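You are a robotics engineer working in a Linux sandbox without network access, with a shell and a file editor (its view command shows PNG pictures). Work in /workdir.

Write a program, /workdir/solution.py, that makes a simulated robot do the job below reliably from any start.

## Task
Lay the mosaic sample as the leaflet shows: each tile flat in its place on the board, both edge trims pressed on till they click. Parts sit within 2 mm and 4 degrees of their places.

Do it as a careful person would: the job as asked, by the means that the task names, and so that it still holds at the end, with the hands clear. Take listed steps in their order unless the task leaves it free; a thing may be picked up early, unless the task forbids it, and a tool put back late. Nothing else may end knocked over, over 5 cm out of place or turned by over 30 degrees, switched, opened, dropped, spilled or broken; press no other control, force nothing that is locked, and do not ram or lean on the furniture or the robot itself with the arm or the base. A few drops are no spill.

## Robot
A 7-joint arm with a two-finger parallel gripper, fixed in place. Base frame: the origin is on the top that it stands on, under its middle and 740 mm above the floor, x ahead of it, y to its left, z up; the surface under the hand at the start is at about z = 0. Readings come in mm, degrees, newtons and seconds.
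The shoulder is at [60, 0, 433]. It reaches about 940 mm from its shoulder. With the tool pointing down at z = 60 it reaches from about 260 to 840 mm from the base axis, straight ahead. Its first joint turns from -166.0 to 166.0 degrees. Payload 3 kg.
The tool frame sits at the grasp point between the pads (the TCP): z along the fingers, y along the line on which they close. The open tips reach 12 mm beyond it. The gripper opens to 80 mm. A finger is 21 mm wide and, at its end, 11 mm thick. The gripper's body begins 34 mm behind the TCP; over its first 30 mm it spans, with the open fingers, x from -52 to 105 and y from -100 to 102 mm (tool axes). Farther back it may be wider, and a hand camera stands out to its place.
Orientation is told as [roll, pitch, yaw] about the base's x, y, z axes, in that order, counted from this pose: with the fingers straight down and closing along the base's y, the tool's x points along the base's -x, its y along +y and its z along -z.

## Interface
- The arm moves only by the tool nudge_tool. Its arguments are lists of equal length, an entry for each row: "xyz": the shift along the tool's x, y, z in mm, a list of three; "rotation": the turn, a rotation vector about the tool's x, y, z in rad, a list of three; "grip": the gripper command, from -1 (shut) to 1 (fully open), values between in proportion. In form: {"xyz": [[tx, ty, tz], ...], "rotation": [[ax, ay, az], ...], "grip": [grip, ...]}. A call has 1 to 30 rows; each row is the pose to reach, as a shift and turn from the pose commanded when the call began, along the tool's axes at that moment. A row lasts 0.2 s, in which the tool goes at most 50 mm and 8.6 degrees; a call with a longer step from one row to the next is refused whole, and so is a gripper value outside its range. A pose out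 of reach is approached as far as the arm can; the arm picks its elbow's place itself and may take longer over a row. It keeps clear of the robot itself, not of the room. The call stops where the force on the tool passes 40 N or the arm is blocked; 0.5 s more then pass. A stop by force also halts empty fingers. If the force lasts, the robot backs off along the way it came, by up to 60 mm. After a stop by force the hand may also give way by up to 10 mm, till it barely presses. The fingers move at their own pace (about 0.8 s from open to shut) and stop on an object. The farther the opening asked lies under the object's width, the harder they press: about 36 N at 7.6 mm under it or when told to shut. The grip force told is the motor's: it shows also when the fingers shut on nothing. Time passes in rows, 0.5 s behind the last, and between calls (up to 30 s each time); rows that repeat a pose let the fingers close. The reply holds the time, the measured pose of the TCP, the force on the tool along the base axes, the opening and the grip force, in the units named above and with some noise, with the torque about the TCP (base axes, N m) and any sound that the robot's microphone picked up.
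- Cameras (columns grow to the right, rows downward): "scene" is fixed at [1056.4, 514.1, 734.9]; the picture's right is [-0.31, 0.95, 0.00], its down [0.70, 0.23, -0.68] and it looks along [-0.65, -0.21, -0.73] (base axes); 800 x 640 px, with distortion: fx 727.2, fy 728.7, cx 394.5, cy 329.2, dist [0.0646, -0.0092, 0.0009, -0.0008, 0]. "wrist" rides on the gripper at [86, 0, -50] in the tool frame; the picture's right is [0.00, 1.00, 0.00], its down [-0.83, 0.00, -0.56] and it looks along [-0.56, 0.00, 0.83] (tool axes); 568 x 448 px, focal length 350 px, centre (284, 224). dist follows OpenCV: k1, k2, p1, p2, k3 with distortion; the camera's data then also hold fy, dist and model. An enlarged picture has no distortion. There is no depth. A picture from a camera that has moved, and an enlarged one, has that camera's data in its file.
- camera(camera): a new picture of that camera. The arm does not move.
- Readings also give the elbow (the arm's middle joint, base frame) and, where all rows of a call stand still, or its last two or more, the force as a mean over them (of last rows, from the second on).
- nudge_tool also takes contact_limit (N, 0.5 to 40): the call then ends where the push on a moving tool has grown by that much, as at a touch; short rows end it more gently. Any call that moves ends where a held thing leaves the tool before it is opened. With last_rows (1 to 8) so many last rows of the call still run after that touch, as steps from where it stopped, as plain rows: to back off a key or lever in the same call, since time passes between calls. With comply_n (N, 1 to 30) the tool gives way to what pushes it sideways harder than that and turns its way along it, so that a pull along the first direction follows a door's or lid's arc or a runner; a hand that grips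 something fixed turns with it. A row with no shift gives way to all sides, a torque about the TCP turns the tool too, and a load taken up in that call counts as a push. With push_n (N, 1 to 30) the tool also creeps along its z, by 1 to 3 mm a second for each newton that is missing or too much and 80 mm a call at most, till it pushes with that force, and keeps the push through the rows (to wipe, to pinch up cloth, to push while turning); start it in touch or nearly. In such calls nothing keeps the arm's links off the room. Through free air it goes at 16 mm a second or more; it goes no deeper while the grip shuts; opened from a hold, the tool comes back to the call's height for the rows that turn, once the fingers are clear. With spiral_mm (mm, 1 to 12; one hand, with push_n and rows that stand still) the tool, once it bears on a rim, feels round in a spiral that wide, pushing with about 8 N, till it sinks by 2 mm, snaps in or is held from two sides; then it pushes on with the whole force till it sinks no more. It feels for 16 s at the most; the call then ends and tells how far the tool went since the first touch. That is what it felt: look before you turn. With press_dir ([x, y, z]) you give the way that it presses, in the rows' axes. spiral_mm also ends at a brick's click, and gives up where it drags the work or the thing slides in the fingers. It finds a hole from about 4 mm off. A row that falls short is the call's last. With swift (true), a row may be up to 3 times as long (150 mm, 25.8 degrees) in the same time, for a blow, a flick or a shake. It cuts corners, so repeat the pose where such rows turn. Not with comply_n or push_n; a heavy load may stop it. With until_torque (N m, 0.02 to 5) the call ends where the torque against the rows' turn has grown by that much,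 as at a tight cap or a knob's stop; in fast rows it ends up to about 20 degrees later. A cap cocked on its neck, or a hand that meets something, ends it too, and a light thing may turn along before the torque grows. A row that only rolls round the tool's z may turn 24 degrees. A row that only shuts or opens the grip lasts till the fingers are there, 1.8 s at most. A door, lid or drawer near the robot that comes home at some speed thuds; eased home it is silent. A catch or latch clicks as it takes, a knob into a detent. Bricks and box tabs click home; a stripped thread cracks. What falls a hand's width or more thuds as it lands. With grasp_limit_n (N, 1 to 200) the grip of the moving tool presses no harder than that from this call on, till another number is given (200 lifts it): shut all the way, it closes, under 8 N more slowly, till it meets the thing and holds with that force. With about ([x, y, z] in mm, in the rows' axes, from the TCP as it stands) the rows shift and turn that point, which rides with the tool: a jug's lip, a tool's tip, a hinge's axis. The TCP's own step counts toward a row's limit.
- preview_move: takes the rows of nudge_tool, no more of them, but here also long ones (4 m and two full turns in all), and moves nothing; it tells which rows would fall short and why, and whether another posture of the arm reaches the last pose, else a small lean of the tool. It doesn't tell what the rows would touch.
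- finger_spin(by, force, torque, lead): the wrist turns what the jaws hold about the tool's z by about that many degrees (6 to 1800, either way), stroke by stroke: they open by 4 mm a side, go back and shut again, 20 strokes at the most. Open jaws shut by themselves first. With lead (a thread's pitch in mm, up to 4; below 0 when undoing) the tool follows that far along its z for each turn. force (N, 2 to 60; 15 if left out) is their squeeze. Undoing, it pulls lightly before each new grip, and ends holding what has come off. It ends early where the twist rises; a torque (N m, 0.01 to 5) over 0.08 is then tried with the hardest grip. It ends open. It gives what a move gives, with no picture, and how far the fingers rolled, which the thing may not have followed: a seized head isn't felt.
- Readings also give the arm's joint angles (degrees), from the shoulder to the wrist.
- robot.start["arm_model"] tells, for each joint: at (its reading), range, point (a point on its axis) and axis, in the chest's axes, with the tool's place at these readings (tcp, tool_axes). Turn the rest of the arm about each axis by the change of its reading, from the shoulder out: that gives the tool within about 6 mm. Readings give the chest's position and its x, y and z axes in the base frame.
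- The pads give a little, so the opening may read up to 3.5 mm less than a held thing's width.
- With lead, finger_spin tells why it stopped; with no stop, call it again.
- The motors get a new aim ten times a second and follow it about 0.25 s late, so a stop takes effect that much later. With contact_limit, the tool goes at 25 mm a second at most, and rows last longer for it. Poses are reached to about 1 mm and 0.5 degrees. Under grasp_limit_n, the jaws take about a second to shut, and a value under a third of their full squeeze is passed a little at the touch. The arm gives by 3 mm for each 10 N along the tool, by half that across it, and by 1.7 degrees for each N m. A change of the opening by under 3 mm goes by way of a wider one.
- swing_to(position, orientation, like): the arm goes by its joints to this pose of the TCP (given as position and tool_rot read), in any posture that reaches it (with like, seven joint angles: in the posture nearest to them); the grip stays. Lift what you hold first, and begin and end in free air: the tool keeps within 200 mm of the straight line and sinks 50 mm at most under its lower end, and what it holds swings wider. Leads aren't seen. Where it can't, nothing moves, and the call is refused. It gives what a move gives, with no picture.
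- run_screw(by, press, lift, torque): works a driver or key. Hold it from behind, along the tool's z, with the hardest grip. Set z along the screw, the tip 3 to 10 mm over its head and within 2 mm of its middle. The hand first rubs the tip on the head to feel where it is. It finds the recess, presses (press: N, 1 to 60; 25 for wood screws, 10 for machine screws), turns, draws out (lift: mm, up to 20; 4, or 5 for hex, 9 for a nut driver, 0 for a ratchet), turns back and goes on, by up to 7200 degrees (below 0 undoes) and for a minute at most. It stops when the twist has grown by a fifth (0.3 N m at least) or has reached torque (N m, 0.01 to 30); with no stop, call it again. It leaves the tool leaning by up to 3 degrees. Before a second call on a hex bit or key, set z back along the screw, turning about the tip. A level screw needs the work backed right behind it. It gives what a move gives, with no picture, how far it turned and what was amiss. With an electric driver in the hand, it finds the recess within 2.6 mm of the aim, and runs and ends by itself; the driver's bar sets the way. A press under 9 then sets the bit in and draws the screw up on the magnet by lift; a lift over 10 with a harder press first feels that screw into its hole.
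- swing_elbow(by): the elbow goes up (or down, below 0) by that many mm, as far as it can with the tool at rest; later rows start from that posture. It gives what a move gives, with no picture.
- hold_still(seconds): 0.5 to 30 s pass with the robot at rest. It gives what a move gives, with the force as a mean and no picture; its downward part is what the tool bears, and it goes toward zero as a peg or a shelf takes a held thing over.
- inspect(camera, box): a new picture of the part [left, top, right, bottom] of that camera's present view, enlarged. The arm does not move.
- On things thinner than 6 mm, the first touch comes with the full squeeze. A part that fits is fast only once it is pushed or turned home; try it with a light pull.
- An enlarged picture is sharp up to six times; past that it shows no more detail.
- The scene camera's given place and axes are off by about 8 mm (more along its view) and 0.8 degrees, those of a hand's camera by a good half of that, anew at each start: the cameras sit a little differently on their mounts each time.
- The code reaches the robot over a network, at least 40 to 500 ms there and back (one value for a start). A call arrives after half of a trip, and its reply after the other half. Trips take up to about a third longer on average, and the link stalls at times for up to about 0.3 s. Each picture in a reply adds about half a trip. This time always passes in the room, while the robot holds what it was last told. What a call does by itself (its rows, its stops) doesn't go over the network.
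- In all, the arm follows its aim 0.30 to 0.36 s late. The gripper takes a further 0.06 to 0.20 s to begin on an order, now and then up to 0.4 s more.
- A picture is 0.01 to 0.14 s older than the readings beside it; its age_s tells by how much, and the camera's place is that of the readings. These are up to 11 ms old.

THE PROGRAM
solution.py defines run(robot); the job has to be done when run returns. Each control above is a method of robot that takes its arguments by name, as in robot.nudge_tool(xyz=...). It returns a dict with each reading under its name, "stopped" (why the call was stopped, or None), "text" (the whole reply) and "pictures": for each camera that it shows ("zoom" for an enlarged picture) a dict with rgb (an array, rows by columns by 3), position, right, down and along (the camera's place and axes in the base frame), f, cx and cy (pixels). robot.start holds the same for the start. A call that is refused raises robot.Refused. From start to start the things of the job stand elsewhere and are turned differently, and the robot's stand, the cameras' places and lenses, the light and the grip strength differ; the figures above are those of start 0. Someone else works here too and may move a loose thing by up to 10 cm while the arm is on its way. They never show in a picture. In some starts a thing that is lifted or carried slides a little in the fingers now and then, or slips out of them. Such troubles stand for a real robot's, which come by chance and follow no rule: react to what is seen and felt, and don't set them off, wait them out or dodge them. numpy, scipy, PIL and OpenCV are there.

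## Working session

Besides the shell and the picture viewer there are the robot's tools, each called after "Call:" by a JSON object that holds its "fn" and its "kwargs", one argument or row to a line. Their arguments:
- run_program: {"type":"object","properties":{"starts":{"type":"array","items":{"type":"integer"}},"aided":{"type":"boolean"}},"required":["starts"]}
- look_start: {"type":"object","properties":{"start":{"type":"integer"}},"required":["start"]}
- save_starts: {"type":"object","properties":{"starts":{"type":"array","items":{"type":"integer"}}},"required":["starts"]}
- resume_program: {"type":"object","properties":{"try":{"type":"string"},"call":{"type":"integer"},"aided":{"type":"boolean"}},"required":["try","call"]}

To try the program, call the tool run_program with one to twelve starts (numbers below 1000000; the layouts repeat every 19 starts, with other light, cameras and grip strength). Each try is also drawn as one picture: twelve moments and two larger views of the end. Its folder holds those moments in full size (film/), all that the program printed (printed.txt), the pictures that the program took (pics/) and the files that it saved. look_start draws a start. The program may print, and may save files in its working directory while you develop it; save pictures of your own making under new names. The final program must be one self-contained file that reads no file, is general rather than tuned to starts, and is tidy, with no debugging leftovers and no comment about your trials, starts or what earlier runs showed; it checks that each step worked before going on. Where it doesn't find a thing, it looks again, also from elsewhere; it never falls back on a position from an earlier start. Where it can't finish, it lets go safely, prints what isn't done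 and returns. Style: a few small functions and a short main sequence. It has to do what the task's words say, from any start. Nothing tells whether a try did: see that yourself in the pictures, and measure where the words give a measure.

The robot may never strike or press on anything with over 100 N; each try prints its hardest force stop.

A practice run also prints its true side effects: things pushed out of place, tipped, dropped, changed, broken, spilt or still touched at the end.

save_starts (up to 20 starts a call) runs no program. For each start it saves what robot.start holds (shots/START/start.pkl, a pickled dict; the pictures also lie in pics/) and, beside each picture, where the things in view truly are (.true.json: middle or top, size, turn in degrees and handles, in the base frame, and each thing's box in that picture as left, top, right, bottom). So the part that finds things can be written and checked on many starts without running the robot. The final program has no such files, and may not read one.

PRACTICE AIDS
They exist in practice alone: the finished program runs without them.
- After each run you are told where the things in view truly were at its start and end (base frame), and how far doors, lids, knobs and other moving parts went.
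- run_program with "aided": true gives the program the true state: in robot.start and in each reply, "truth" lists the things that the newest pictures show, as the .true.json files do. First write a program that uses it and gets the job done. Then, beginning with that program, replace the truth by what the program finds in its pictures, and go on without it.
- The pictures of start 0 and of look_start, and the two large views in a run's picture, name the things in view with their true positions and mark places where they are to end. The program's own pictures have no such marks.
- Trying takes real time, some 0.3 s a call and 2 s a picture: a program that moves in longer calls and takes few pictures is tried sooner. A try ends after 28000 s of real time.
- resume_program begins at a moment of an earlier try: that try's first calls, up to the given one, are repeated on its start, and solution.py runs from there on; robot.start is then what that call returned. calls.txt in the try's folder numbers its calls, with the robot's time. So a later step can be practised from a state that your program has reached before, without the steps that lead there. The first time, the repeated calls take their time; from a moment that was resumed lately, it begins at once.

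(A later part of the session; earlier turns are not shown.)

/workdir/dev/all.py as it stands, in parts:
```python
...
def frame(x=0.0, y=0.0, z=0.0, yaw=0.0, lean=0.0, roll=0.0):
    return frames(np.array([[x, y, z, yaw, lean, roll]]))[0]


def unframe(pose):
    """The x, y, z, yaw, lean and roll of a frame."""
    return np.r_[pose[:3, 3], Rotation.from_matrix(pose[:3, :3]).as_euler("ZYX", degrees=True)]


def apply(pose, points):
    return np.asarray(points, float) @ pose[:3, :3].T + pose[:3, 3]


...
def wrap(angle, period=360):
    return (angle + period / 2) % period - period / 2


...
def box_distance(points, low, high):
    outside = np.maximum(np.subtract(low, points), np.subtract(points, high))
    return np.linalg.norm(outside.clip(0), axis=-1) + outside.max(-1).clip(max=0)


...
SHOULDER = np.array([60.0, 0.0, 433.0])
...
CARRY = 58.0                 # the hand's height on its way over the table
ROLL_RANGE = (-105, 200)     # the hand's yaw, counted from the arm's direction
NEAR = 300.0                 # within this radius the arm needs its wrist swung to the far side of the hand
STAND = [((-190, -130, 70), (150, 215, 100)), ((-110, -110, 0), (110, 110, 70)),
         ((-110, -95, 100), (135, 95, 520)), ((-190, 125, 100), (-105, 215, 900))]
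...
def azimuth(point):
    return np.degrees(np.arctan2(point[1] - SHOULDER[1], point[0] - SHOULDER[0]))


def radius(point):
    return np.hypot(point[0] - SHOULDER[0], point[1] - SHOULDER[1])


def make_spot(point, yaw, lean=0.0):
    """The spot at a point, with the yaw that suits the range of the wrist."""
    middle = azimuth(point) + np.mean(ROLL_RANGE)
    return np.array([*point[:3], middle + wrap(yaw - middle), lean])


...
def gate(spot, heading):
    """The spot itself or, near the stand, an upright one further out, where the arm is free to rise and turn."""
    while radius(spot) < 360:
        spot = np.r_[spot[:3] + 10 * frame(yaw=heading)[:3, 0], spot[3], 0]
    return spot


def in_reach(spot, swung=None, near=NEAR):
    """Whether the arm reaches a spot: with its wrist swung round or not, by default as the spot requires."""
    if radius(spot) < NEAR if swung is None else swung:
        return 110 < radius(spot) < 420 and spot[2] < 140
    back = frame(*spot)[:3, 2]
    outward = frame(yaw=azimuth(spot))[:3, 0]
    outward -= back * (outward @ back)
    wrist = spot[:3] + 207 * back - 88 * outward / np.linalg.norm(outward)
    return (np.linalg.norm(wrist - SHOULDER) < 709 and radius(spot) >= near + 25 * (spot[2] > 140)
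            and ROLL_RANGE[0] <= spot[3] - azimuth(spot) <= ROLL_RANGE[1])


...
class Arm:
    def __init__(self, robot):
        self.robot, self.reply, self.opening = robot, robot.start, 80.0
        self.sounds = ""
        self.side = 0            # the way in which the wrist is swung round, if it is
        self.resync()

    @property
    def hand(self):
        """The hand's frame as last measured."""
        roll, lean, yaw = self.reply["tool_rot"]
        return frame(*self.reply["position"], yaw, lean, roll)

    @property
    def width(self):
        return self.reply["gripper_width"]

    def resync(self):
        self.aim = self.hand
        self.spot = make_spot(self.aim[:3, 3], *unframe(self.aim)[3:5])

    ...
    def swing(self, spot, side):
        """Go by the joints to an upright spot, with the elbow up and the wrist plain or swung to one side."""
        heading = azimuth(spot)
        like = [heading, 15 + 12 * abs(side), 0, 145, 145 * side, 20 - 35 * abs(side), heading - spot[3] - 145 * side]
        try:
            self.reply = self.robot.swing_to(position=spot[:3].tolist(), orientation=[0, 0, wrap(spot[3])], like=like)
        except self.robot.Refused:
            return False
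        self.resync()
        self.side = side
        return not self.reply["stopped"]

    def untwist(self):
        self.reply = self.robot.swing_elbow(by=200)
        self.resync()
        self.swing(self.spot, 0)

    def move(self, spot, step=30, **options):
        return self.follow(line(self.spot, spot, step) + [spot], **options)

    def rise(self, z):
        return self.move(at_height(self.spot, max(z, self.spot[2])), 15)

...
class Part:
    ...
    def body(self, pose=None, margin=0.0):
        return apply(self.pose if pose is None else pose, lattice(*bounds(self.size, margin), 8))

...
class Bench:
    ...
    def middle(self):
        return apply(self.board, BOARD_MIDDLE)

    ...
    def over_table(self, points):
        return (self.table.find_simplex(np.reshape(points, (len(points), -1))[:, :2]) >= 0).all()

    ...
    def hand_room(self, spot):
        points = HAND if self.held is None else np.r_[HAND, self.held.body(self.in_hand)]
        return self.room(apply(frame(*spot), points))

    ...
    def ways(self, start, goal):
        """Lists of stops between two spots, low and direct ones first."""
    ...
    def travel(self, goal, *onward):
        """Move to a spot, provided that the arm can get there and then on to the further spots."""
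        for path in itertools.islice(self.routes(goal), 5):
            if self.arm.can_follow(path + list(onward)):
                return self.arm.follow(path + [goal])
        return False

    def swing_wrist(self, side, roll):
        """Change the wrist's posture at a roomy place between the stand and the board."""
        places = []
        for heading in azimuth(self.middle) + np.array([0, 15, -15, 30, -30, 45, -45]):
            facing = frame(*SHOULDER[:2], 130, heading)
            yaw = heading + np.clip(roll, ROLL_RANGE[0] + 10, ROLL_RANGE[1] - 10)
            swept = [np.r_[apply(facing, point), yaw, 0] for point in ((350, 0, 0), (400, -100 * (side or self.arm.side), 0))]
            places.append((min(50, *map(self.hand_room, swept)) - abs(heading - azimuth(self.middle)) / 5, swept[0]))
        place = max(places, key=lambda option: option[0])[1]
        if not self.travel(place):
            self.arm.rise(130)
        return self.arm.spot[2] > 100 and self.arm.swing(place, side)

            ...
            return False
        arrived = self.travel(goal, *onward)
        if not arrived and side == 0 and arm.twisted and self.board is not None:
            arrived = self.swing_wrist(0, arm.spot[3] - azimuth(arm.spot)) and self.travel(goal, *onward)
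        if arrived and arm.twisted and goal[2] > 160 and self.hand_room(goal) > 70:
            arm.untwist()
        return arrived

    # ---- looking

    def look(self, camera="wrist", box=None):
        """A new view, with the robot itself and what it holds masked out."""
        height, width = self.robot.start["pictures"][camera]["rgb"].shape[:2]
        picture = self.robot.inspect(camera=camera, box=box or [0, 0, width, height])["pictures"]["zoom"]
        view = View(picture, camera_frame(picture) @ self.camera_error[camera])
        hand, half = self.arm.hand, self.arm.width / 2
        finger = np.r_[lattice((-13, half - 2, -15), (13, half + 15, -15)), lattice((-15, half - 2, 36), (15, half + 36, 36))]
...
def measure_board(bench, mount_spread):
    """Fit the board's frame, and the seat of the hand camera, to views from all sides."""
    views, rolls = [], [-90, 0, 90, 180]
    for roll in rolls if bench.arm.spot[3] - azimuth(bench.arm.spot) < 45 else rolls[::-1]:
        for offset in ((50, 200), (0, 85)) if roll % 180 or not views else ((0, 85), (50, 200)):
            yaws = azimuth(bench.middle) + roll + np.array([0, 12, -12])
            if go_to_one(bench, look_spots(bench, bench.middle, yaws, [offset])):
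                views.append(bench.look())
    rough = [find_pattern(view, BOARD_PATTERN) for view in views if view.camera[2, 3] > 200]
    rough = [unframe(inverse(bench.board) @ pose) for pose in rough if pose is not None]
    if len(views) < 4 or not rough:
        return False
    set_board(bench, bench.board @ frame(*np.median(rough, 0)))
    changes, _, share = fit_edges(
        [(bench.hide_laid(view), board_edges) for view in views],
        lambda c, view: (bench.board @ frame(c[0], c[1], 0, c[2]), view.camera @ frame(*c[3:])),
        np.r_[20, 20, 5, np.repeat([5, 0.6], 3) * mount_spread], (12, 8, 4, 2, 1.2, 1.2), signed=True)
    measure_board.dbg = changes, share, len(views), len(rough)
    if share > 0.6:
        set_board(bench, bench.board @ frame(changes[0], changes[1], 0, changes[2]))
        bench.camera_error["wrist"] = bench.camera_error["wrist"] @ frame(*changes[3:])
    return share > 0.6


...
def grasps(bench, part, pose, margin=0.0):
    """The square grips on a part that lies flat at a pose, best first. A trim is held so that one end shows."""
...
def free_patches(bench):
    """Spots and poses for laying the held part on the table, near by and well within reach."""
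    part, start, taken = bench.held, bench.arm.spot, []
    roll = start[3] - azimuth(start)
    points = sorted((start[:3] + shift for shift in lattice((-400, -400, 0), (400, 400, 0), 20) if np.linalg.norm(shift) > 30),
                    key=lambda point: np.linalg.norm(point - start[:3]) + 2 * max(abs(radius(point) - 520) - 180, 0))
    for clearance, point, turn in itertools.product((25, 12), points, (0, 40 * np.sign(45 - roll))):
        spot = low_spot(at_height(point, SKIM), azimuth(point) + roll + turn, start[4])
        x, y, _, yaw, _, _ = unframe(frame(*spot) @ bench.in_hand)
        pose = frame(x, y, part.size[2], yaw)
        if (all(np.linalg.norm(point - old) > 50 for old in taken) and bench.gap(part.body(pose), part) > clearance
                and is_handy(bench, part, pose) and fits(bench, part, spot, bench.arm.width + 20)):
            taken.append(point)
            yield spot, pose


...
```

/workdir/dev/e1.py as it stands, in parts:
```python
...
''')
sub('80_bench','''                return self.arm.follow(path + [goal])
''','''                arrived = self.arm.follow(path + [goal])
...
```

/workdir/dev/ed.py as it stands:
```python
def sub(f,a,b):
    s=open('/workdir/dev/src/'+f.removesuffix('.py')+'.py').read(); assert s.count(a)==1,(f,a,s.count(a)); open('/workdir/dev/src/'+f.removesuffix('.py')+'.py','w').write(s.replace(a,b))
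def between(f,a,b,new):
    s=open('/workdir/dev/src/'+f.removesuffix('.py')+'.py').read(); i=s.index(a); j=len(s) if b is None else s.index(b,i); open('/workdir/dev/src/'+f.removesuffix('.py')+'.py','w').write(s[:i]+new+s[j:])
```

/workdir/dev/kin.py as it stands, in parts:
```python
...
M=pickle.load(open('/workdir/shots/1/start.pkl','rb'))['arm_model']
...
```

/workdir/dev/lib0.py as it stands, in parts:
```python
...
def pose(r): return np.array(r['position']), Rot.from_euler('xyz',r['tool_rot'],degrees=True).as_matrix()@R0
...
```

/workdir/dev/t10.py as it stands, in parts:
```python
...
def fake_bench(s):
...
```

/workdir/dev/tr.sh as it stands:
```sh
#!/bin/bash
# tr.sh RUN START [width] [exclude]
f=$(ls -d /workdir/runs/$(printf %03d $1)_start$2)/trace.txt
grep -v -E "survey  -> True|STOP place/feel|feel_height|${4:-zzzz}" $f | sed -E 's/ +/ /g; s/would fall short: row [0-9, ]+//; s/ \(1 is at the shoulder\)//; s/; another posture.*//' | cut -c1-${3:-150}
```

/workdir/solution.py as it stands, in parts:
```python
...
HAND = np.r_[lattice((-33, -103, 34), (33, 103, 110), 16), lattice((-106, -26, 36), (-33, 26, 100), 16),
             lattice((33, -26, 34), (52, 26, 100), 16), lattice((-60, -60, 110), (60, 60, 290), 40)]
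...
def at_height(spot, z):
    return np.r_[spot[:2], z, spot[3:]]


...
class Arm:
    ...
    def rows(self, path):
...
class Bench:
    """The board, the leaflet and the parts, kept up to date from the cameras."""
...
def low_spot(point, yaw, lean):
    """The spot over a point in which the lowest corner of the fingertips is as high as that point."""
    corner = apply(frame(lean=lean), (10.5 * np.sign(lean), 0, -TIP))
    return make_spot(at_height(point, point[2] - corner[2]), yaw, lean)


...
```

```bash
cd /workdir; cat runs/025_start18/printed.txt; cd dev; cat lib.py; python3 -c "
from kin import *
for k in M: print(k, M[k])
"
```

```text
flat True [ -60   39   11  155 -152   15  -79] last [ 199. -100.   30.  180.    0.] room 2.0 body
flat False [ -60   39   11  155 -152   15  -79] last [155.   0.  30. 180.   0.] room -35.0 body
flat True [ -26   49   34  158 -128   33  -49] last [201. 150.  30. 180.   0.] room 3.7 body
flat24 True [  12   49  -22  148 -124  -17  -64] last [175.   0.  30. 180. -24.] room -3.7 body
end False [  5  41  -6 171  -7 -33 -83] last [220.   0.  30.  90.   0.] room -13.0 joint
side False [  5  41  -6 171  -7 -33 -83] last [  50. -140.   30.   90.    0.] room -10.0 joint
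side end True [-78  40  -2 142 143   2 -43] last [  50. -234.   30. -180.    0.] room 6.0 body
lean42 False [ -13   50    7  130  163  -33 -170] last [145. -40.  30.   0.  42.] room -29.0 joint
lean42 False [ -13   50    7  130  163  -33 -170] last [145. 150.  30.   0.  42.] room -6.4 joint
high True [ -18   13    2  168 -152    1  -43] last [211.   0. 130. 180.   0.] room 21.0 body
True [-12.0, 9.4, 11.1, 149.0, -4.6, 21.8, -86.7]
import glob,pickle,json,os
_src=''.join(open(f).read() for f in sorted(glob.glob('/workdir/dev/src/*.py')))
exec(compile(_src,'/workdir/dev/all.py','exec')); open('/workdir/dev/all.py','w').write(_src)
np.set_printoptions(precision=2,suppress=True,linewidth=170)
def start_view(s,cam):
    p=dict(pickle.load(open(f'/workdir/shots/{s}/start.pkl','rb'))['pictures'][cam])
    if 'dist' in p:
        K=np.array([[p['f'],0,p['cx']],[0,p['fy'],p['cy']],[0,0,1]]); K2=K.copy(); K2[1,1]=p['f']
        p['rgb']=cv2.undistort(p['rgb'],K,np.array(p['dist']),None,K2)
    return View(p,camera_frame(p))
def truth(s):
    T=json.load(open(f'/workdir/shots/{s}/pics/000_scene.true.json'))['things']
    return T+[t for t in json.load(open(f'/workdir/shots/{s}/pics/000_wrist.true.json'))['things'] if t['name']=='leaflet' and not any(q['name']=='leaflet' for q in T)]
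def true_board(T):
    t=[t for t in T if t['name']=='sample board'][0]; return frame(*t['centre'][:2],0,t['yaw'])@frame(12)
def true_leaflet(T):
    t=[t for t in T if t['name']=='leaflet']
    return frame(*t[0]['centre'][:2],0,t[0]['yaw'])@frame(0,-96) if t else None
def bgr(v): return v.rgb[:,:,::-1].astype('u1').copy()
def grid(I,n,size=None):
    I=[cv2.resize(i,size,interpolation=cv2.INTER_AREA) for i in I] if size else list(I)
    while len(I)%n: I.append(I[0]*0)
    return np.vstack([np.hstack(I[i:i+n]) for i in range(0,len(I),n)])
def load(run,start="*"):
    d=glob.glob(f'/workdir/runs/{int(run):03d}_start{start}')[0]
    L,C=pickle.load(open(d+'/log.pkl','rb'))
    for l in L:
        v=View({'rgb':cv2.imdecode(l['png'],-1),'f':l['f'],'cx':l['c'][0]+.5,'cy':l['c'][1]+.5},l['camera']); v.clear=cv2.imdecode(l['clear'],-1).astype('f4'); l['view']=v
    return L,C
def wire(im,v,pose,size,col,camera=None):
    lo,hi=bounds(size)
    for z in (hi[2],):
        cv2.polylines(im,[(v.project(apply(pose,rectangle(lo,hi,z)),camera)*16).clip(-1e6,1e6).astype(np.int32)],True,col,1,cv2.LINE_AA,4)
def draw(l,mask=True):
    v=l['view']; im=bgr(v)
    if mask: im[v.clear==0]=im[v.clear==0]*.6+(40,0,40)
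    for size,pose,tint,score in l['sightings']:
        wire(im,v,pose,size,(0,0,255)); u=v.project(pose[:3,3]); cv2.putText(im,'%.2f'%score,(int(u[0])+8,int(u[1])-8),0,.45,(0,0,255),1)
    cv2.putText(im,f"{l['n']} {l['tag']}",(5,18),0,.55,(255,255,0),2); return im
at [-17.91, 5.94, 13.34, 140.53, -2.35, 33.68, -2.7]
range [[-164.0, 164.0], [-99.0, 99.0], [-164.0, 164.0], [6.0, 174.0], [-164.0, 164.0], [-33.0, 179.0], [-209.0, 119.0]]
point [[60.0, 0.0, 0.0], [60.0, 0.0, 0.0], [91.1, -10.1, 314.3], [173.0, -16.5, 306.0], [454.2, -32.8, 32.3], [454.2, -32.8, 32.3], [542.2, -36.8, -74.6]]
axis [[0.0, 0.0, 1.0], [0.3075, 0.9515, 0.0], [0.0985, -0.0318, 0.9946], [0.0809, 0.9964, 0.0239], [0.5544, -0.0251, -0.8319], [0.0469, 0.9989, 0.0011], [0.0006, 0.0011, -1.0]]
slides [False, False, False, False, False, False, False]
tcp [542.2, -36.7, -174.6]
tool_axes [[-1.0, -0.0003, -0.0006], [-0.0003, 1.0, 0.0011], [0.0006, 0.0011, -1.0]]
```

```bash
cd /workdir/dev; cat > t12.py <<'E'
from t10 import *
for s in range(19):
    b=fake_bench(s); out=[]
    for i,p in enumerate(b.parts):
        c=p.pose[:3,3]; d=box_distance(np.c_[p.body()[:,:2],np.full(len(p.body()),80)],*STAND[0])
        if radius(c)<330 or not grasps(b,p,p.pose):
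            G=grasps(b,p,p.pose)
            out.append('  %d %s %s yaw %.0f r%.0f az%.0f plate %.0f..%.0f %s'%(i,p,c[:2].round(),wrap(unframe(p.pose)[3],180),radius(c),azimuth(c),d.min(),d.max(),'rel '+str([round(g.spot[3]-azimuth(g.spot)) for g in G if g.opening-g.width==14]) if G else 'NO GRASP'))
        p.laid=True; p.pose=b.board@p.place
    print(s,'board',b.middle[:2].round(),'az %.0f r %.0f'%(azimuth(b.middle),radius(b.middle)),'leaflet',unframe(b.leaflet)[[0,1,3]].round()); print('\n'.join(out))
E
python3 t12.py
```

```text
0 board [448. 270.] az 35 r 473 leaflet [321. 520.  41.]
  2 teal long tile [235.  47.] yaw -25 r181 az15 plate 58..112 rel [140]
  4 white large tile [303. 117.] yaw 59 r270 az26 plate 119..187 rel [-57, 33, 123, 213]
  7 black long tile [353.  30.] yaw -7 r295 az6 plate 177..229 rel [-13, 167, 77, -103]
  9 teal small tile [570. 632.] yaw 76 r812 az51 plate 576..608 NO GRASP
  10 gold edge trim [407. 533.] yaw 45 r636 az57 plate 317..501 NO GRASP
1 board [ 403. -249.] az -36 r 424 leaflet [476.  71.   8.]
  2 teal long tile [ 237. -228.] yaw -42 r289 az-52 plate 106..157 rel [190, 10, 100, -80]
  4 white large tile [ 149. -196.] yaw -69 r215 az-66 plate 37..98 rel [177]
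  6 blue small tile [342.  -5.] yaw -33 r282 az-1 plate 176..208 NO GRASP
  7 black long tile [275. -45.] yaw -44 r220 az-12 plate 99..151 rel [-32, 58, 148, -122]
2 board [ 563. -193.] az -21 r 539 leaflet [505. 101.   6.]
  1 blue large tile [ 846. -112.] yaw -62 r794 az-8 plate 663..729 NO GRASP
  4 white large tile [ 351. -115.] yaw 15 r313 az-22 plate 171..231 rel [37, -53, 127]
  5 grey long tile [ 808. -258.] yaw -90 r791 az-19 plate 655..687 NO GRASP
  7 black long tile [ 289. -150.] yaw 84 r274 az-33 plate 129..155 rel [117, -63, 27, 207]
3 board [476. 285.] az 34 r 504 leaflet [298. 517.  46.]
  2 teal long tile [246.  86.] yaw 5 r205 az25 plate 71..121 rel [160]
  3 black small tile [691. 468.] yaw 25 r786 az37 plate 586..609 NO GRASP
  4 white large tile [331. 184.] yaw 45 r328 az34 plate 146..216 rel [11, -79, 191, 101]
  7 black long tile [305.  14.] yaw 8 r245 az3 plate 129..181 rel [5, 185, -85, 95]
  9 teal small tile [675. 519.] yaw -72 r805 az40 plate 593..620 NO GRASP
  11 gold edge trim [346. 447.] yaw 41 r531 az57 plate 212..396 NO GRASP
4 board [ 519. -291.] az -32 r 543 leaflet [459. -13.  -2.]
  0 white long tile [ 104. -240.] yaw -74 r244 az-80 plate 83..137 rel [186, 96, -84]
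  1 blue large tile [ 786. -360.] yaw -7 r810 az-26 plate 647..706 NO GRASP
  6 blue small tile [ 175. -170.] yaw -55 r205 az-56 plate 36..60 NO GRASP
  7 black long tile [ 228. -214.] yaw 4 r272 az-52 plate 91..139 rel [56, -124, -34, 146]
  10 gold edge trim [630. -97.] yaw 22 r578 az-10 plate 392..568 NO GRASP
5 board [ 338. -234.] az -40 r 364 leaflet [460.  53.   9.]
  0 white long tile [ 146. -271.] yaw 84 r284 az-72 plate 115..167 rel [156, -24, 66, -114]
  2 teal long tile [ 124. -163.] yaw 75 r175 az-69 plate 6..60 NO GRASP
  6 blue small tile [  53. -231.] yaw 28 r231 az-92 plate 85..117 rel [210]
  7 black long tile [ -23. -197.] yaw -1 r214 az-113 plate 55..79 rel [202]
  10 gold edge trim [ 290. -119.] yaw -9 r259 az-27 plate 48..232 rel [19, 197]
6 board [512. 230.] az 27 r 507 leaflet [ 471.  -50. -175.]
  3 black small tile [242. 222.] yaw 23 r287 az51 plate 78..107 rel [152]
  5 grey long tile [229.  26.] yaw -55 r171 az9 plate 56..102 NO GRASP
  8 blue long tile [234. 152.] yaw -84 r231 az41 plate 70..98 rel [145]
  10 gold edge trim [171. 173.] yaw 89 r206 az57 plate 12..58 NO GRASP
7 board [461. 286.] az 36 r 492 leaflet [369. 552.  46.]
  0 white long tile [185. 176.] yaw 20 r216 az55 plate 8..62 NO GRASP
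  2 teal long tile [273.  74.] yaw 77 r225 az19 plate 106..140 rel [58, -122, 148, -32]
  4 white large tile [324. 148.] yaw -62 r303 az29 plate 141..207 rel [-1, -91, 89, 179]
  8 blue long tile [638. 529.] yaw 54 r784 az42 plate 553..607 NO GRASP
8 board [440. 179.] az 25 r 420 leaflet [283. 420.  52.]
  0 white long tile [176. 157.] yaw 56 r195 az54 plate 3..49 NO GRASP
  2 teal long tile [359.  -4.] yaw -49 r299 az-1 plate 184..234 rel [-48, 132, 42, 222]
  4 white large tile [280.  43.] yaw -3 r224 az11 plate 104..156 rel [-14, 166, 76, -104]
  6 blue small tile [285. -64.] yaw 2 r234 az-16 plate 123..147 rel [18, -72, 108, 198]
  7 black long tile [234. 217.] yaw -63 r278 az51 plate 65..105 NO GRASP
9 board [466. 287.] az 35 r 497 leaflet [227. 406.  53.]
  2 teal long tile [341. 136.] yaw 77 r312 az26 plate 174..208 rel [51, -39, 141]
  3 black small tile [695. 524.] yaw 29 r823 az40 plate 615..638 NO GRASP
  4 white large tile [270. 186.] yaw -44 r281 az42 plate 85..155 rel [-86, 4, 94, 184]
  6 blue small tile [260. 257.] yaw -56 r326 az52 plate 104..132 rel [162, 72, -18]
  7 black long tile [350.  44.] yaw -51 r293 az9 plate 176..224 rel [-60, 120, 30, 210]
  9 teal small tile [701. 430.] yaw -37 r772 az34 plate 576..607 NO GRASP
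10 board [405. 427.] az 51 r 549 leaflet [275. 679.  42.]
  2 teal long tile [195. 238.] yaw 71 r274 az60 plate 26..77 rel [191]
  3 black small tile [264. 569.] yaw 85 r604 az70 plate 358..386 NO GRASP
  5 grey long tile [582. 621.] yaw 65 r811 az50 plate 566..620 NO GRASP
  8 blue long tile [626. 553.] yaw 27 r791 az44 plate 558..610 NO GRASP
  9 teal small tile [495. 651.] yaw 76 r783 az56 plate 541..571 NO GRASP
  11 gold edge trim [376. 663.] yaw 69 r734 az65 plate 410..594 NO GRASP
11 board [ 530. -225.] az -26 r 521 leaflet [492.  46.  -1.]
  0 white long tile [212. -70.] yaw 42 r167 az-25 plate 36..88 NO GRASP
  2 teal long tile [ 242. -180.] yaw -80 r256 az-45 plate 81..130 rel [-35, 145, 55, -125]
  3 black small tile [ 804. -297.] yaw -5 r801 az-22 plate 662..688 NO GRASP
  5 grey long tile [ 838. -151.] yaw 2 r793 az-11 plate 663..714 NO GRASP
  11 gold edge trim [505. -32.] yaw 9 r446 az-4 plate 263..447 NO GRASP
12 board [ 453. -278.] az -35 r 482 leaflet [511. -19.   3.]
  2 teal long tile [  90. -328.] yaw -5 r329 az-85 plate 184..212 rel [80, -100, 170, -10]
  3 black small tile [484. -73.] yaw -82 r430 az-10 plate 321..347 NO GRASP
  7 black long tile [ 250. -189.] yaw -52 r268 az-45 plate 89..143 rel [173, -7, 83, -97]
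  8 blue long tile [ 838. -300.] yaw -55 r834 az-21 plate 683..735 NO GRASP
13 board [367. 314.] az 46 r 439 leaflet [397.  53. 176.]
  0 white long tile [749. 359.] yaw 81 r777 az28 plate 596..636 NO GRASP
  1 blue large tile [159. 302.] yaw -46 r318 az72 plate 53..122 rel [152]
  5 grey long tile [ 53. 276.] yaw -74 r276 az91 plate 34..88 NO GRASP
  8 blue long tile [259. 204.] yaw 42 r285 az46 plate 83..135 rel [-4, 176, -94, 86]
  11 gold edge trim [381. 104.] yaw -5 r337 az18 plate 139..323 NO GRASP
14 board [  85. -414.] az -86 r 414 leaflet [ 357. -265.  -54.]
  2 teal long tile [-177. -220.] yaw 57 r323 az-137 plate 63..117 rel [194]
  9 teal small tile [ 416. -697.] yaw -65 r783 az-63 plate 615..638 NO GRASP
  10 gold edge trim [ 101. -221.] yaw -44 r225 az-79 plate 22..160 rel [214]
15 board [449. 293.] az 37 r 487 leaflet [ 386.    7. -178.]
  1 blue large tile [205. 276.] yaw 51 r312 az62 plate 58..110 rel [169]
  3 black small tile [279.  86.] yaw 22 r235 az21 plate 114..144 rel [-89]
  5 grey long tile [233. 154.] yaw 40 r232 az42 plate 57..109 NO GRASP
  11 gold edge trim [456.  51.] yaw -4 r399 az7 plate 214..398 NO GRASP
16 board [379. -22.] az -4 r 320 leaflet [385. 319.   4.]
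  0 white long tile [222. -13.] yaw 54 r163 az-5 plate 48..96 NO GRASP
  2 teal long tile [179. 125.] yaw 5 r173 az46 plate 4..54 NO GRASP
  6 blue small tile [249. 159.] yaw -85 r247 az40 plate 87..111 rel [145]
  7 black long tile [247. 225.] yaw 32 r293 az50 plate 70..125 NO GRASP
17 board [ 470. -246.] az -31 r 478 leaflet [573.  47.  -4.]
  2 teal long tile [ 158. -197.] yaw -78 r220 az-64 plate 43..93 rel [166]
  4 white large tile [ 298. -212.] yaw -13 r319 az-42 plate 140..200 rel [29, 119, -61]
  9 teal small tile [ 847. -128.] yaw -50 r797 az-9 plate 681..713 NO GRASP
18 board [438. -34.] az -5 r 380 leaflet [445. 264.  10.]
  0 white long tile [ 253. -137.] yaw -43 r237 az-35 plate 77..130 rel [172, -8, 82, -98]
  2 teal long tile [275. -28.] yaw -45 r217 az-7 plate 100..150 rel [-38, 142, 52, -128]
  6 blue small tile [157. -47.] yaw 38 r108 az-26 plate -9..23 NO GRASP
  7 black long tile [204.  23.] yaw -61 r146 az9 plate 32..76 NO GRASP
  8 blue long tile [850.  62.] yaw -13 r792 az4 plate 674..726 NO GRASP
```

```bash
cd /workdir/dev; cat ed.py; cp -r src src_v4; python3 - <<'E'
from ed import *
sub('70_arm','''        self.side = 0            # the way in which the wrist is swung round, if it is
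''','')
sub('70_arm','''    def resync(self):''','''    @property
    def side(self):
        """The side to which the wrist is swung round, or 0 for its plain posture."""
        return int(self.reply["joint angles"][4] / 95)

    def resync(self):''')
sub('70_arm','''        self.side = side
''','')
sub('70_arm','''def make_spot(''','''def roll_of(spot):
    return spot[3] - azimuth(spot)


def make_spot(''')
sub('70_arm','ROLL_RANGE[0] <= spot[3] - azimuth(spot) <= ROLL_RANGE[1]','ROLL_RANGE[0] <= roll_of(spot) <= ROLL_RANGE[1]')
sub('70_arm','''heading - spot[3] - 145 * side]''','''-roll_of(spot) - 145 * side]''')
between('80_bench','    def swing_wrist(','    # ---- looking','''    def swing_wrist(self, side, spot):
        """Change the wrist's posture at a roomy place out from a spot, with the hand turned as it is there."""
        arm, roll, places = self.arm, roll_of(spot), []
        plain = np.clip(roll, ROLL_RANGE[0] + 10, ROLL_RANGE[1] - 10)
        for turn in range(-90, 91, 15):
            heading = azimuth(spot) + turn
            place, bulge = apply(frame(*SHOULDER[:2], 130, heading), [(350, 0, 0), (400, -100 * (side or arm.side), 0)])
            first, last = (np.r_[place, heading + (roll if swung else plain), 0] for swung in (arm.side, side))
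            room = min(50, *map(self.hand_room, (first, last, np.r_[bulge, last[3:]])))
            places.append((room - abs(turn) / 5 + 10 * (self.held is not None and self.over_table([place])), first, last))
        _, first, last = max(places, key=lambda option: option[0])
        if not self.travel(first):
            arm.rise(CARRY)
            arm.move(gate(arm.spot, azimuth(first - arm.spot + np.r_[SHOULDER, 0, 0])), contact_limit=10)
            arm.rise(130)
            last = make_spot(arm.spot, azimuth(arm.spot) + np.clip(roll_of(arm.spot), *ROLL_RANGE))
            return last[2] > 100 and arm.swing(last, 0) and side == 0
        return arm.swing(last, side)

    def go(self, goal, *onward):
        """Travel to a spot in the posture that suits it. A swung wrist is kept only for short ways."""
        arm, side = self.arm, -1 if roll_of(goal) > 45 + 10 * self.arm.side else 1
        if (arm.side == side and (abs(goal - arm.spot)[:4] < (250, 250, 250, 50)).all()
                and all(in_reach(spot, True) for spot in (goal, *onward))):
            return self.travel(goal, *onward)
        if arm.side and not self.swing_wrist(0, arm.spot):
            return False
        if min(map(radius, (goal, *onward))) < NEAR:
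            return self.swing_wrist(side, goal) and self.travel(goal, *onward)
        arrived = self.travel(goal, *onward)
        if not arrived and arm.twisted and self.board is not None:
            arrived = self.swing_wrist(0, arm.spot) and self.travel(goal, *onward)
        if arrived and arm.twisted and goal[2] > 160 and self.hand_room(goal) > 70:
            arm.untwist()
        return arrived

''')
sub('85_look','bench.arm.spot[3] - azimuth(bench.arm.spot) < 45','roll_of(bench.arm.spot) < 45')
sub('90_job','''    roll = start[3] - azimuth(start)
''','''    roll = roll_of(start)
''')
E
./tr.sh 24 27 170 | head -30
```

```text
def sub(f,a,b):
    s=open('/workdir/dev/src/'+f.removesuffix('.py')+'.py').read(); assert s.count(a)==1,(f,a,s.count(a)); open('/workdir/dev/src/'+f.removesuffix('.py')+'.py','w').write(s.replace(a,b))
def between(f,a,b,new):
    s=open('/workdir/dev/src/'+f.removesuffix('.py')+'.py').read(); i=s.index(a); j=len(s) if b is None else s.index(b,i); open('/workdir/dev/src/'+f.removesuffix('.py')+'.py','w').write(s[:i]+new+s[j:])
 2 2 find_fixtures -> None 
 15 20 swing (5.00 -5.40 23.80 169.20 7.90 15.80 -5.00)
 32 42 measure_board 1 -> True ([-0.06 -2.33 -0.51 3.07 3.38 0.31 0.67 0.07 0.18] 0.98 8 4) [5.4]
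 37 54 measure_leaflet -> True 
 41 62 correct_scene_camera -> None ([ 3.47 12.26 -14.26 0.14 -0.03 -0.88] (True True)) 
 42 62 noted 12 missing ()
 45 72 ===== 0 white long tile [170.6 153.8 10. 54. 0. 0. ]
 46 72 preview row 20, 21 (row 20: the arm would meet the robot's body; short by 18.0 mm and 0.0 degrees; no clear posture re
 47 72 preview row 24, 25 (row 24: the arm would meet the robot's body; short by 23.0 mm and 0.0 degrees; no clear posture re
 48 72 preview row 23, 24 (row 23: the arm would meet the robot's body; short by 18.0 mm and 0.0 degrees; no clear posture re
 49 72 preview row 27, 28 (row 27: the arm would meet the robot's body; short by 24.0 mm and 0.0 degrees; no clear posture re
 50 72 preview row 21, 22 (row 21: the arm would meet the robot's body; short by 18.0 mm and 0.0 degrees; no clear posture re
 50 72 go [170.6 153.84 90. 240. 0. ] -> False 
 51 72 preview row 20 (row 20: joint 4, 6, 7 at its end; short by 34.0 mm and 0.0 degrees; no clear po
 52 72 preview row 23 (row 23: joint 4, 6 at its end; short by 27.0 mm and 0.0 degrees; no clear postu
 53 72 preview row 20 (row 20: joint 4, 6, 7 at its end; short by 34.0 mm and 0.0 degrees; no clear po
 54 72 preview row 24 (row 24: joint 4, 6 at its end; short by 26.0 mm and 0.0 degrees; no clear postu
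 55 72 preview row 22 (row 22: the arm would meet the robot's body; short by 19.0 mm and 0.0 degrees; no clear posture reache
 55 72 go [170.6 153.84 90. 210. 0. ] -> False 
 59 86 sight white long tile -> True (1.00 True [ 0.64 -0.35 -0.61] [176.7 157.3 10. 56.4 0. 0. ]) 
 65 112 pick white long tile G[186.2 156.7 17.4 176.4 -20. ] o67.9352447854375 -> False 
 66 112 preview row 14, 15, 16, 17, 18 (row 14: joint 6, 7 at its end; short by 2.0 mm and 4.0 degrees;
 67 112 preview row 17, 18, 19, 20, 21 (row 17: joint 6, 7 at its end; short by 2.0 mm and 12.0 degrees
 68 112 preview row 14, 15, 16, 17, 18 (row 14: joint 6, 7 at its end; short by 2.0 mm and 11.0 degrees
 69 112 preview row 17, 18, 19, 20, 21, 22 (row 17: joint 6, 7 at its end; short by 1.0 mm and 12.0 deg
 70 112 preview row 7, 8, 9, 10, 11, 12, 13, 14, 15, 16, 17, 18, 19, 20 (row 7: joint 5, 6 at its end; 
 70 112 go [380.6 179.34 200. 0. 0. ] -> False 
 71 112 preview row 14, 15, 16, 17, 18 (row 14: joint 6, 7 at its end; short by 2.0 mm and 4.0 degrees;
 72 112 preview row 17, 18, 19, 20, 21 (row 17: joint 6, 7 at its end; short by 2.0 mm and 12.0 degrees
 73 112 preview row 14, 15, 16, 17, 18 (row 14: joint 6, 7 at its end; short by 2.0 mm and 11.0 degrees
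```

```bash
cd /workdir/dev; cat > p3.py <<'E'

import re
def run(robot):
    bench = Bench(robot); arm = bench.arm; arm.opening = 60
    bench.board = frame(450, -35); bench.leaflet = frame(428, 359, 0, 10) @ frame(0, -96)
    for y in (-40, 150):
      print('go', bench.go(make_spot((260, y, 58), 180)), np.round(arm.reply['joint angles']).astype(int))
      for lean in (0, -12, -20, -25):
        out = []
        for yaw in (150, 165, 172, 180, 188, 195, 210):
            start = low_spot(np.array((255., y, 2.5)), yaw, lean)
            x0 = 150 + 33 + 103 * abs(np.sin(np.radians(yaw))) * .9 + 36 + lean * .8
            start[0] = x0
            path = [at_height(start, 50), start] + [start + np.r_[-2, 0, 0, 0, 0] * k for k in range(1, 29)]
            s = robot.preview_move(**arm.rows(path)).get('would fall short')
            k = int(re.search(r'row (\d+)', s).group(1)) - 2 if s else 29
            out.append('%d: x%.0f room %.0f %s' % (yaw, path[k][0], bench.room(apply(frame(*path[k]), HAND)), '' if not s else 'b' if 'body' in s.split(';')[0] else 'J' + s.split('joint')[1][:6]))
        print(lean, ' | '.join(out))
    for spot in [(240, 47, 90, 150, 0), (235, -150, 50, 20, 0), (150, -196, 50, 111, 0), (53, -231, 50, 118, 0), (-23, -197, 50, 89, 0), (280, 43, 50, -3, 0), (280, 43, 50, 87, 0), (280, 43, 50, -93, 0), (53, 276, 50, 280, 0), (500, 0, 200, 90, 0)]:
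        print(spot, bench.go(make_spot(spot[:3], *spot[3:])), np.round(arm.reply['joint angles']).astype(int), arm.reply['t'])
E
cat src/*.py p3.py > ../solution.py; python3 -c "compile(open('/workdir/solution.py').read(),'s','exec')"
```

```text
(no output)
```

Call:
{"fn": "run_program", "kwargs": {
  "starts": [18]
}}

```text
start 18: the program ran to its end; ended at 173 s after 128 calls; force stops 0; side effects: none; picture: runs/026_start18/film.png
truly, at the start (base frame, mm): sample board middle [438.0, -35.0, 11.0], turned 0.0 degrees; large mosaic tile middle [644.0, -90.0, 5.0], turned -85.0 degrees; long mosaic tile middle [253.0, -137.0, 5.0], turned 137.0 degrees; small mosaic tile middle [754.0, 137.0, 5.0], turned -41.0 degrees; long mosaic tile middle [275.0, -28.0, 5.0], turned -45.0 degrees; long mosaic tile middle [499.0, -149.0, 5.0], turned 116.0 degrees; large mosaic tile middle [360.0, 139.0, 5.0], turned 10.0 degrees; long mosaic tile middle [204.0, 23.0, 5.0], turned -61.0 degrees; small mosaic tile middle [157.0, -47.0, 5.0], turned 38.0 degrees; small mosaic tile middle [742.0, 83.0, 5.0], turned -58.0 degrees; long mosaic tile middle [850.0, 62.0, 5.0], turned -13.0 degrees; edge trim middle [529.0, 69.0, 6.0], turned -3.0 degrees; edge trim middle [507.0, 164.0, 6.0], turned -3.0 degrees; leaflet middle [428.0, 359.0, 133.0], turned 10.0 degrees
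truly, at the end (base frame, mm): sample board middle [438.0, -35.0, 11.0], turned 0.0 degrees; large mosaic tile middle [644.0, -90.0, 5.0], turned -85.0 degrees; long mosaic tile middle [253.0, -137.0, 5.0], turned 137.0 degrees; small mosaic tile middle [754.0, 137.0, 5.0], turned -41.0 degrees; long mosaic tile middle [275.0, -28.0, 5.0], turned -45.0 degrees; long mosaic tile middle [499.0, -149.0, 5.0], turned 116.0 degrees; large mosaic tile middle [360.0, 139.0, 5.0], turned 10.0 degrees; long mosaic tile middle [204.0, 23.0, 5.0], turned -61.0 degrees; small mosaic tile middle [157.0, -47.0, 5.0], turned 38.0 degrees; small mosaic tile middle [742.0, 83.0, 5.0], turned -58.0 degrees; long mosaic tile middle [850.0, 62.0, 5.0], turned -13.0 degrees; edge trim middle [529.0, 69.0, 6.0], turned -3.0 degrees; edge trim middle [507.0, 164.0, 6.0], turned -3.0 degrees; leaflet middle [428.0, 359.0, 133.0], turned 10.0 degrees
go True [ -36   32    9  156 -148    9  -60]
0 150: x229 room 4 b | 165: x217 room 14 b | 172: x210 room 10 b | 180: x209 room 12 b | 188: x212 room 12 b | 195: x215 room 11 b | 210: x225 room 0 b
-12 150: x216 room 3 b | 165: x201 room 10 b | 172: x194 room 5 b | 180: x187 room 2 b | 188: x188 room 2 b | 195: x195 room 4 b | 210: x214 room 1 b
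-20 150: x209 room 1 b | 165: x191 room 8 b | 172: x184 room 3 b | 180: x179 room 1 b | 188: x182 room 1 b | 195: x185 room 0 b | 210: x207 room 0 b
-25 150: x205 room 1 b | 165: x185 room 4 b | 172: x176 room 0 b | 180: x173 room 1 b | 188: x176 room 0 b | 195: x181 room 1 b | 210: x205 room 1 b
go True [ -16   37   28  156 -119   19  -52]
0 150: x229 room -3 b | 165: x215 room -2 b | 172: x210 room -1 b | 180: x201 room -4 b | 188: x206 room 4 b | 195: x213 room 9 b | 210: x225 room 8 b
-12 150: x216 room 3 b | 165: x199 room 3 b | 172: x192 room -1 b | 180: x187 room 0 b | 188: x188 room 2 b | 195: x195 room 4 b | 210: x210 room 4 b
-20 150: x209 room 1 b | 165: x189 room 3 b | 172: x182 room -2 b | 180: x179 room 1 b | 188: x180 room -1 b | 195: x185 room 2 b | 210: x201 room 8 b
-25 150: x205 room 1 b | 165: x185 room 2 b | 172: x178 room -4 b | 180: x173 room 1 b | 188: x176 room 0 b | 195: x179 room 1 b | 210: x195 room 5 b
(240, 47, 90, 150, 0) False [ -16   37   28  156 -119   19  -52] 26.2
(235, -150, 50, 20, 0) True [ -60   34    6  150 -146    6   70] 53.2
(150, -196, 50, 111, 0) True [ -88   34    8  153 -148    8  -45] 71.0
(53, -231, 50, 118, 0) True [-108   35    4  150 -149    5  -74] 73.5
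(-23, -197, 50, 89, 0) True [-133   34    6  152 -150    7  -67] 76.3
(280, 43, 50, -3, 0) True [  32   35   -6  151  145    7 -116] 95.7
(280, 43, 50, 87, 0) True [ -11   34    8  152 -146    8   54] 113.6
(280, 43, 50, -93, 0) True [ 33  35  -7 151 146   7 -26] 133.9
(53, 276, 50, 280, 0) True [  80   36    0  144 -139   -1  -61] 158.8
(500, 0, 200, 90, 0) True [-12   9  11 149  -5  22 -86] 172.4
```

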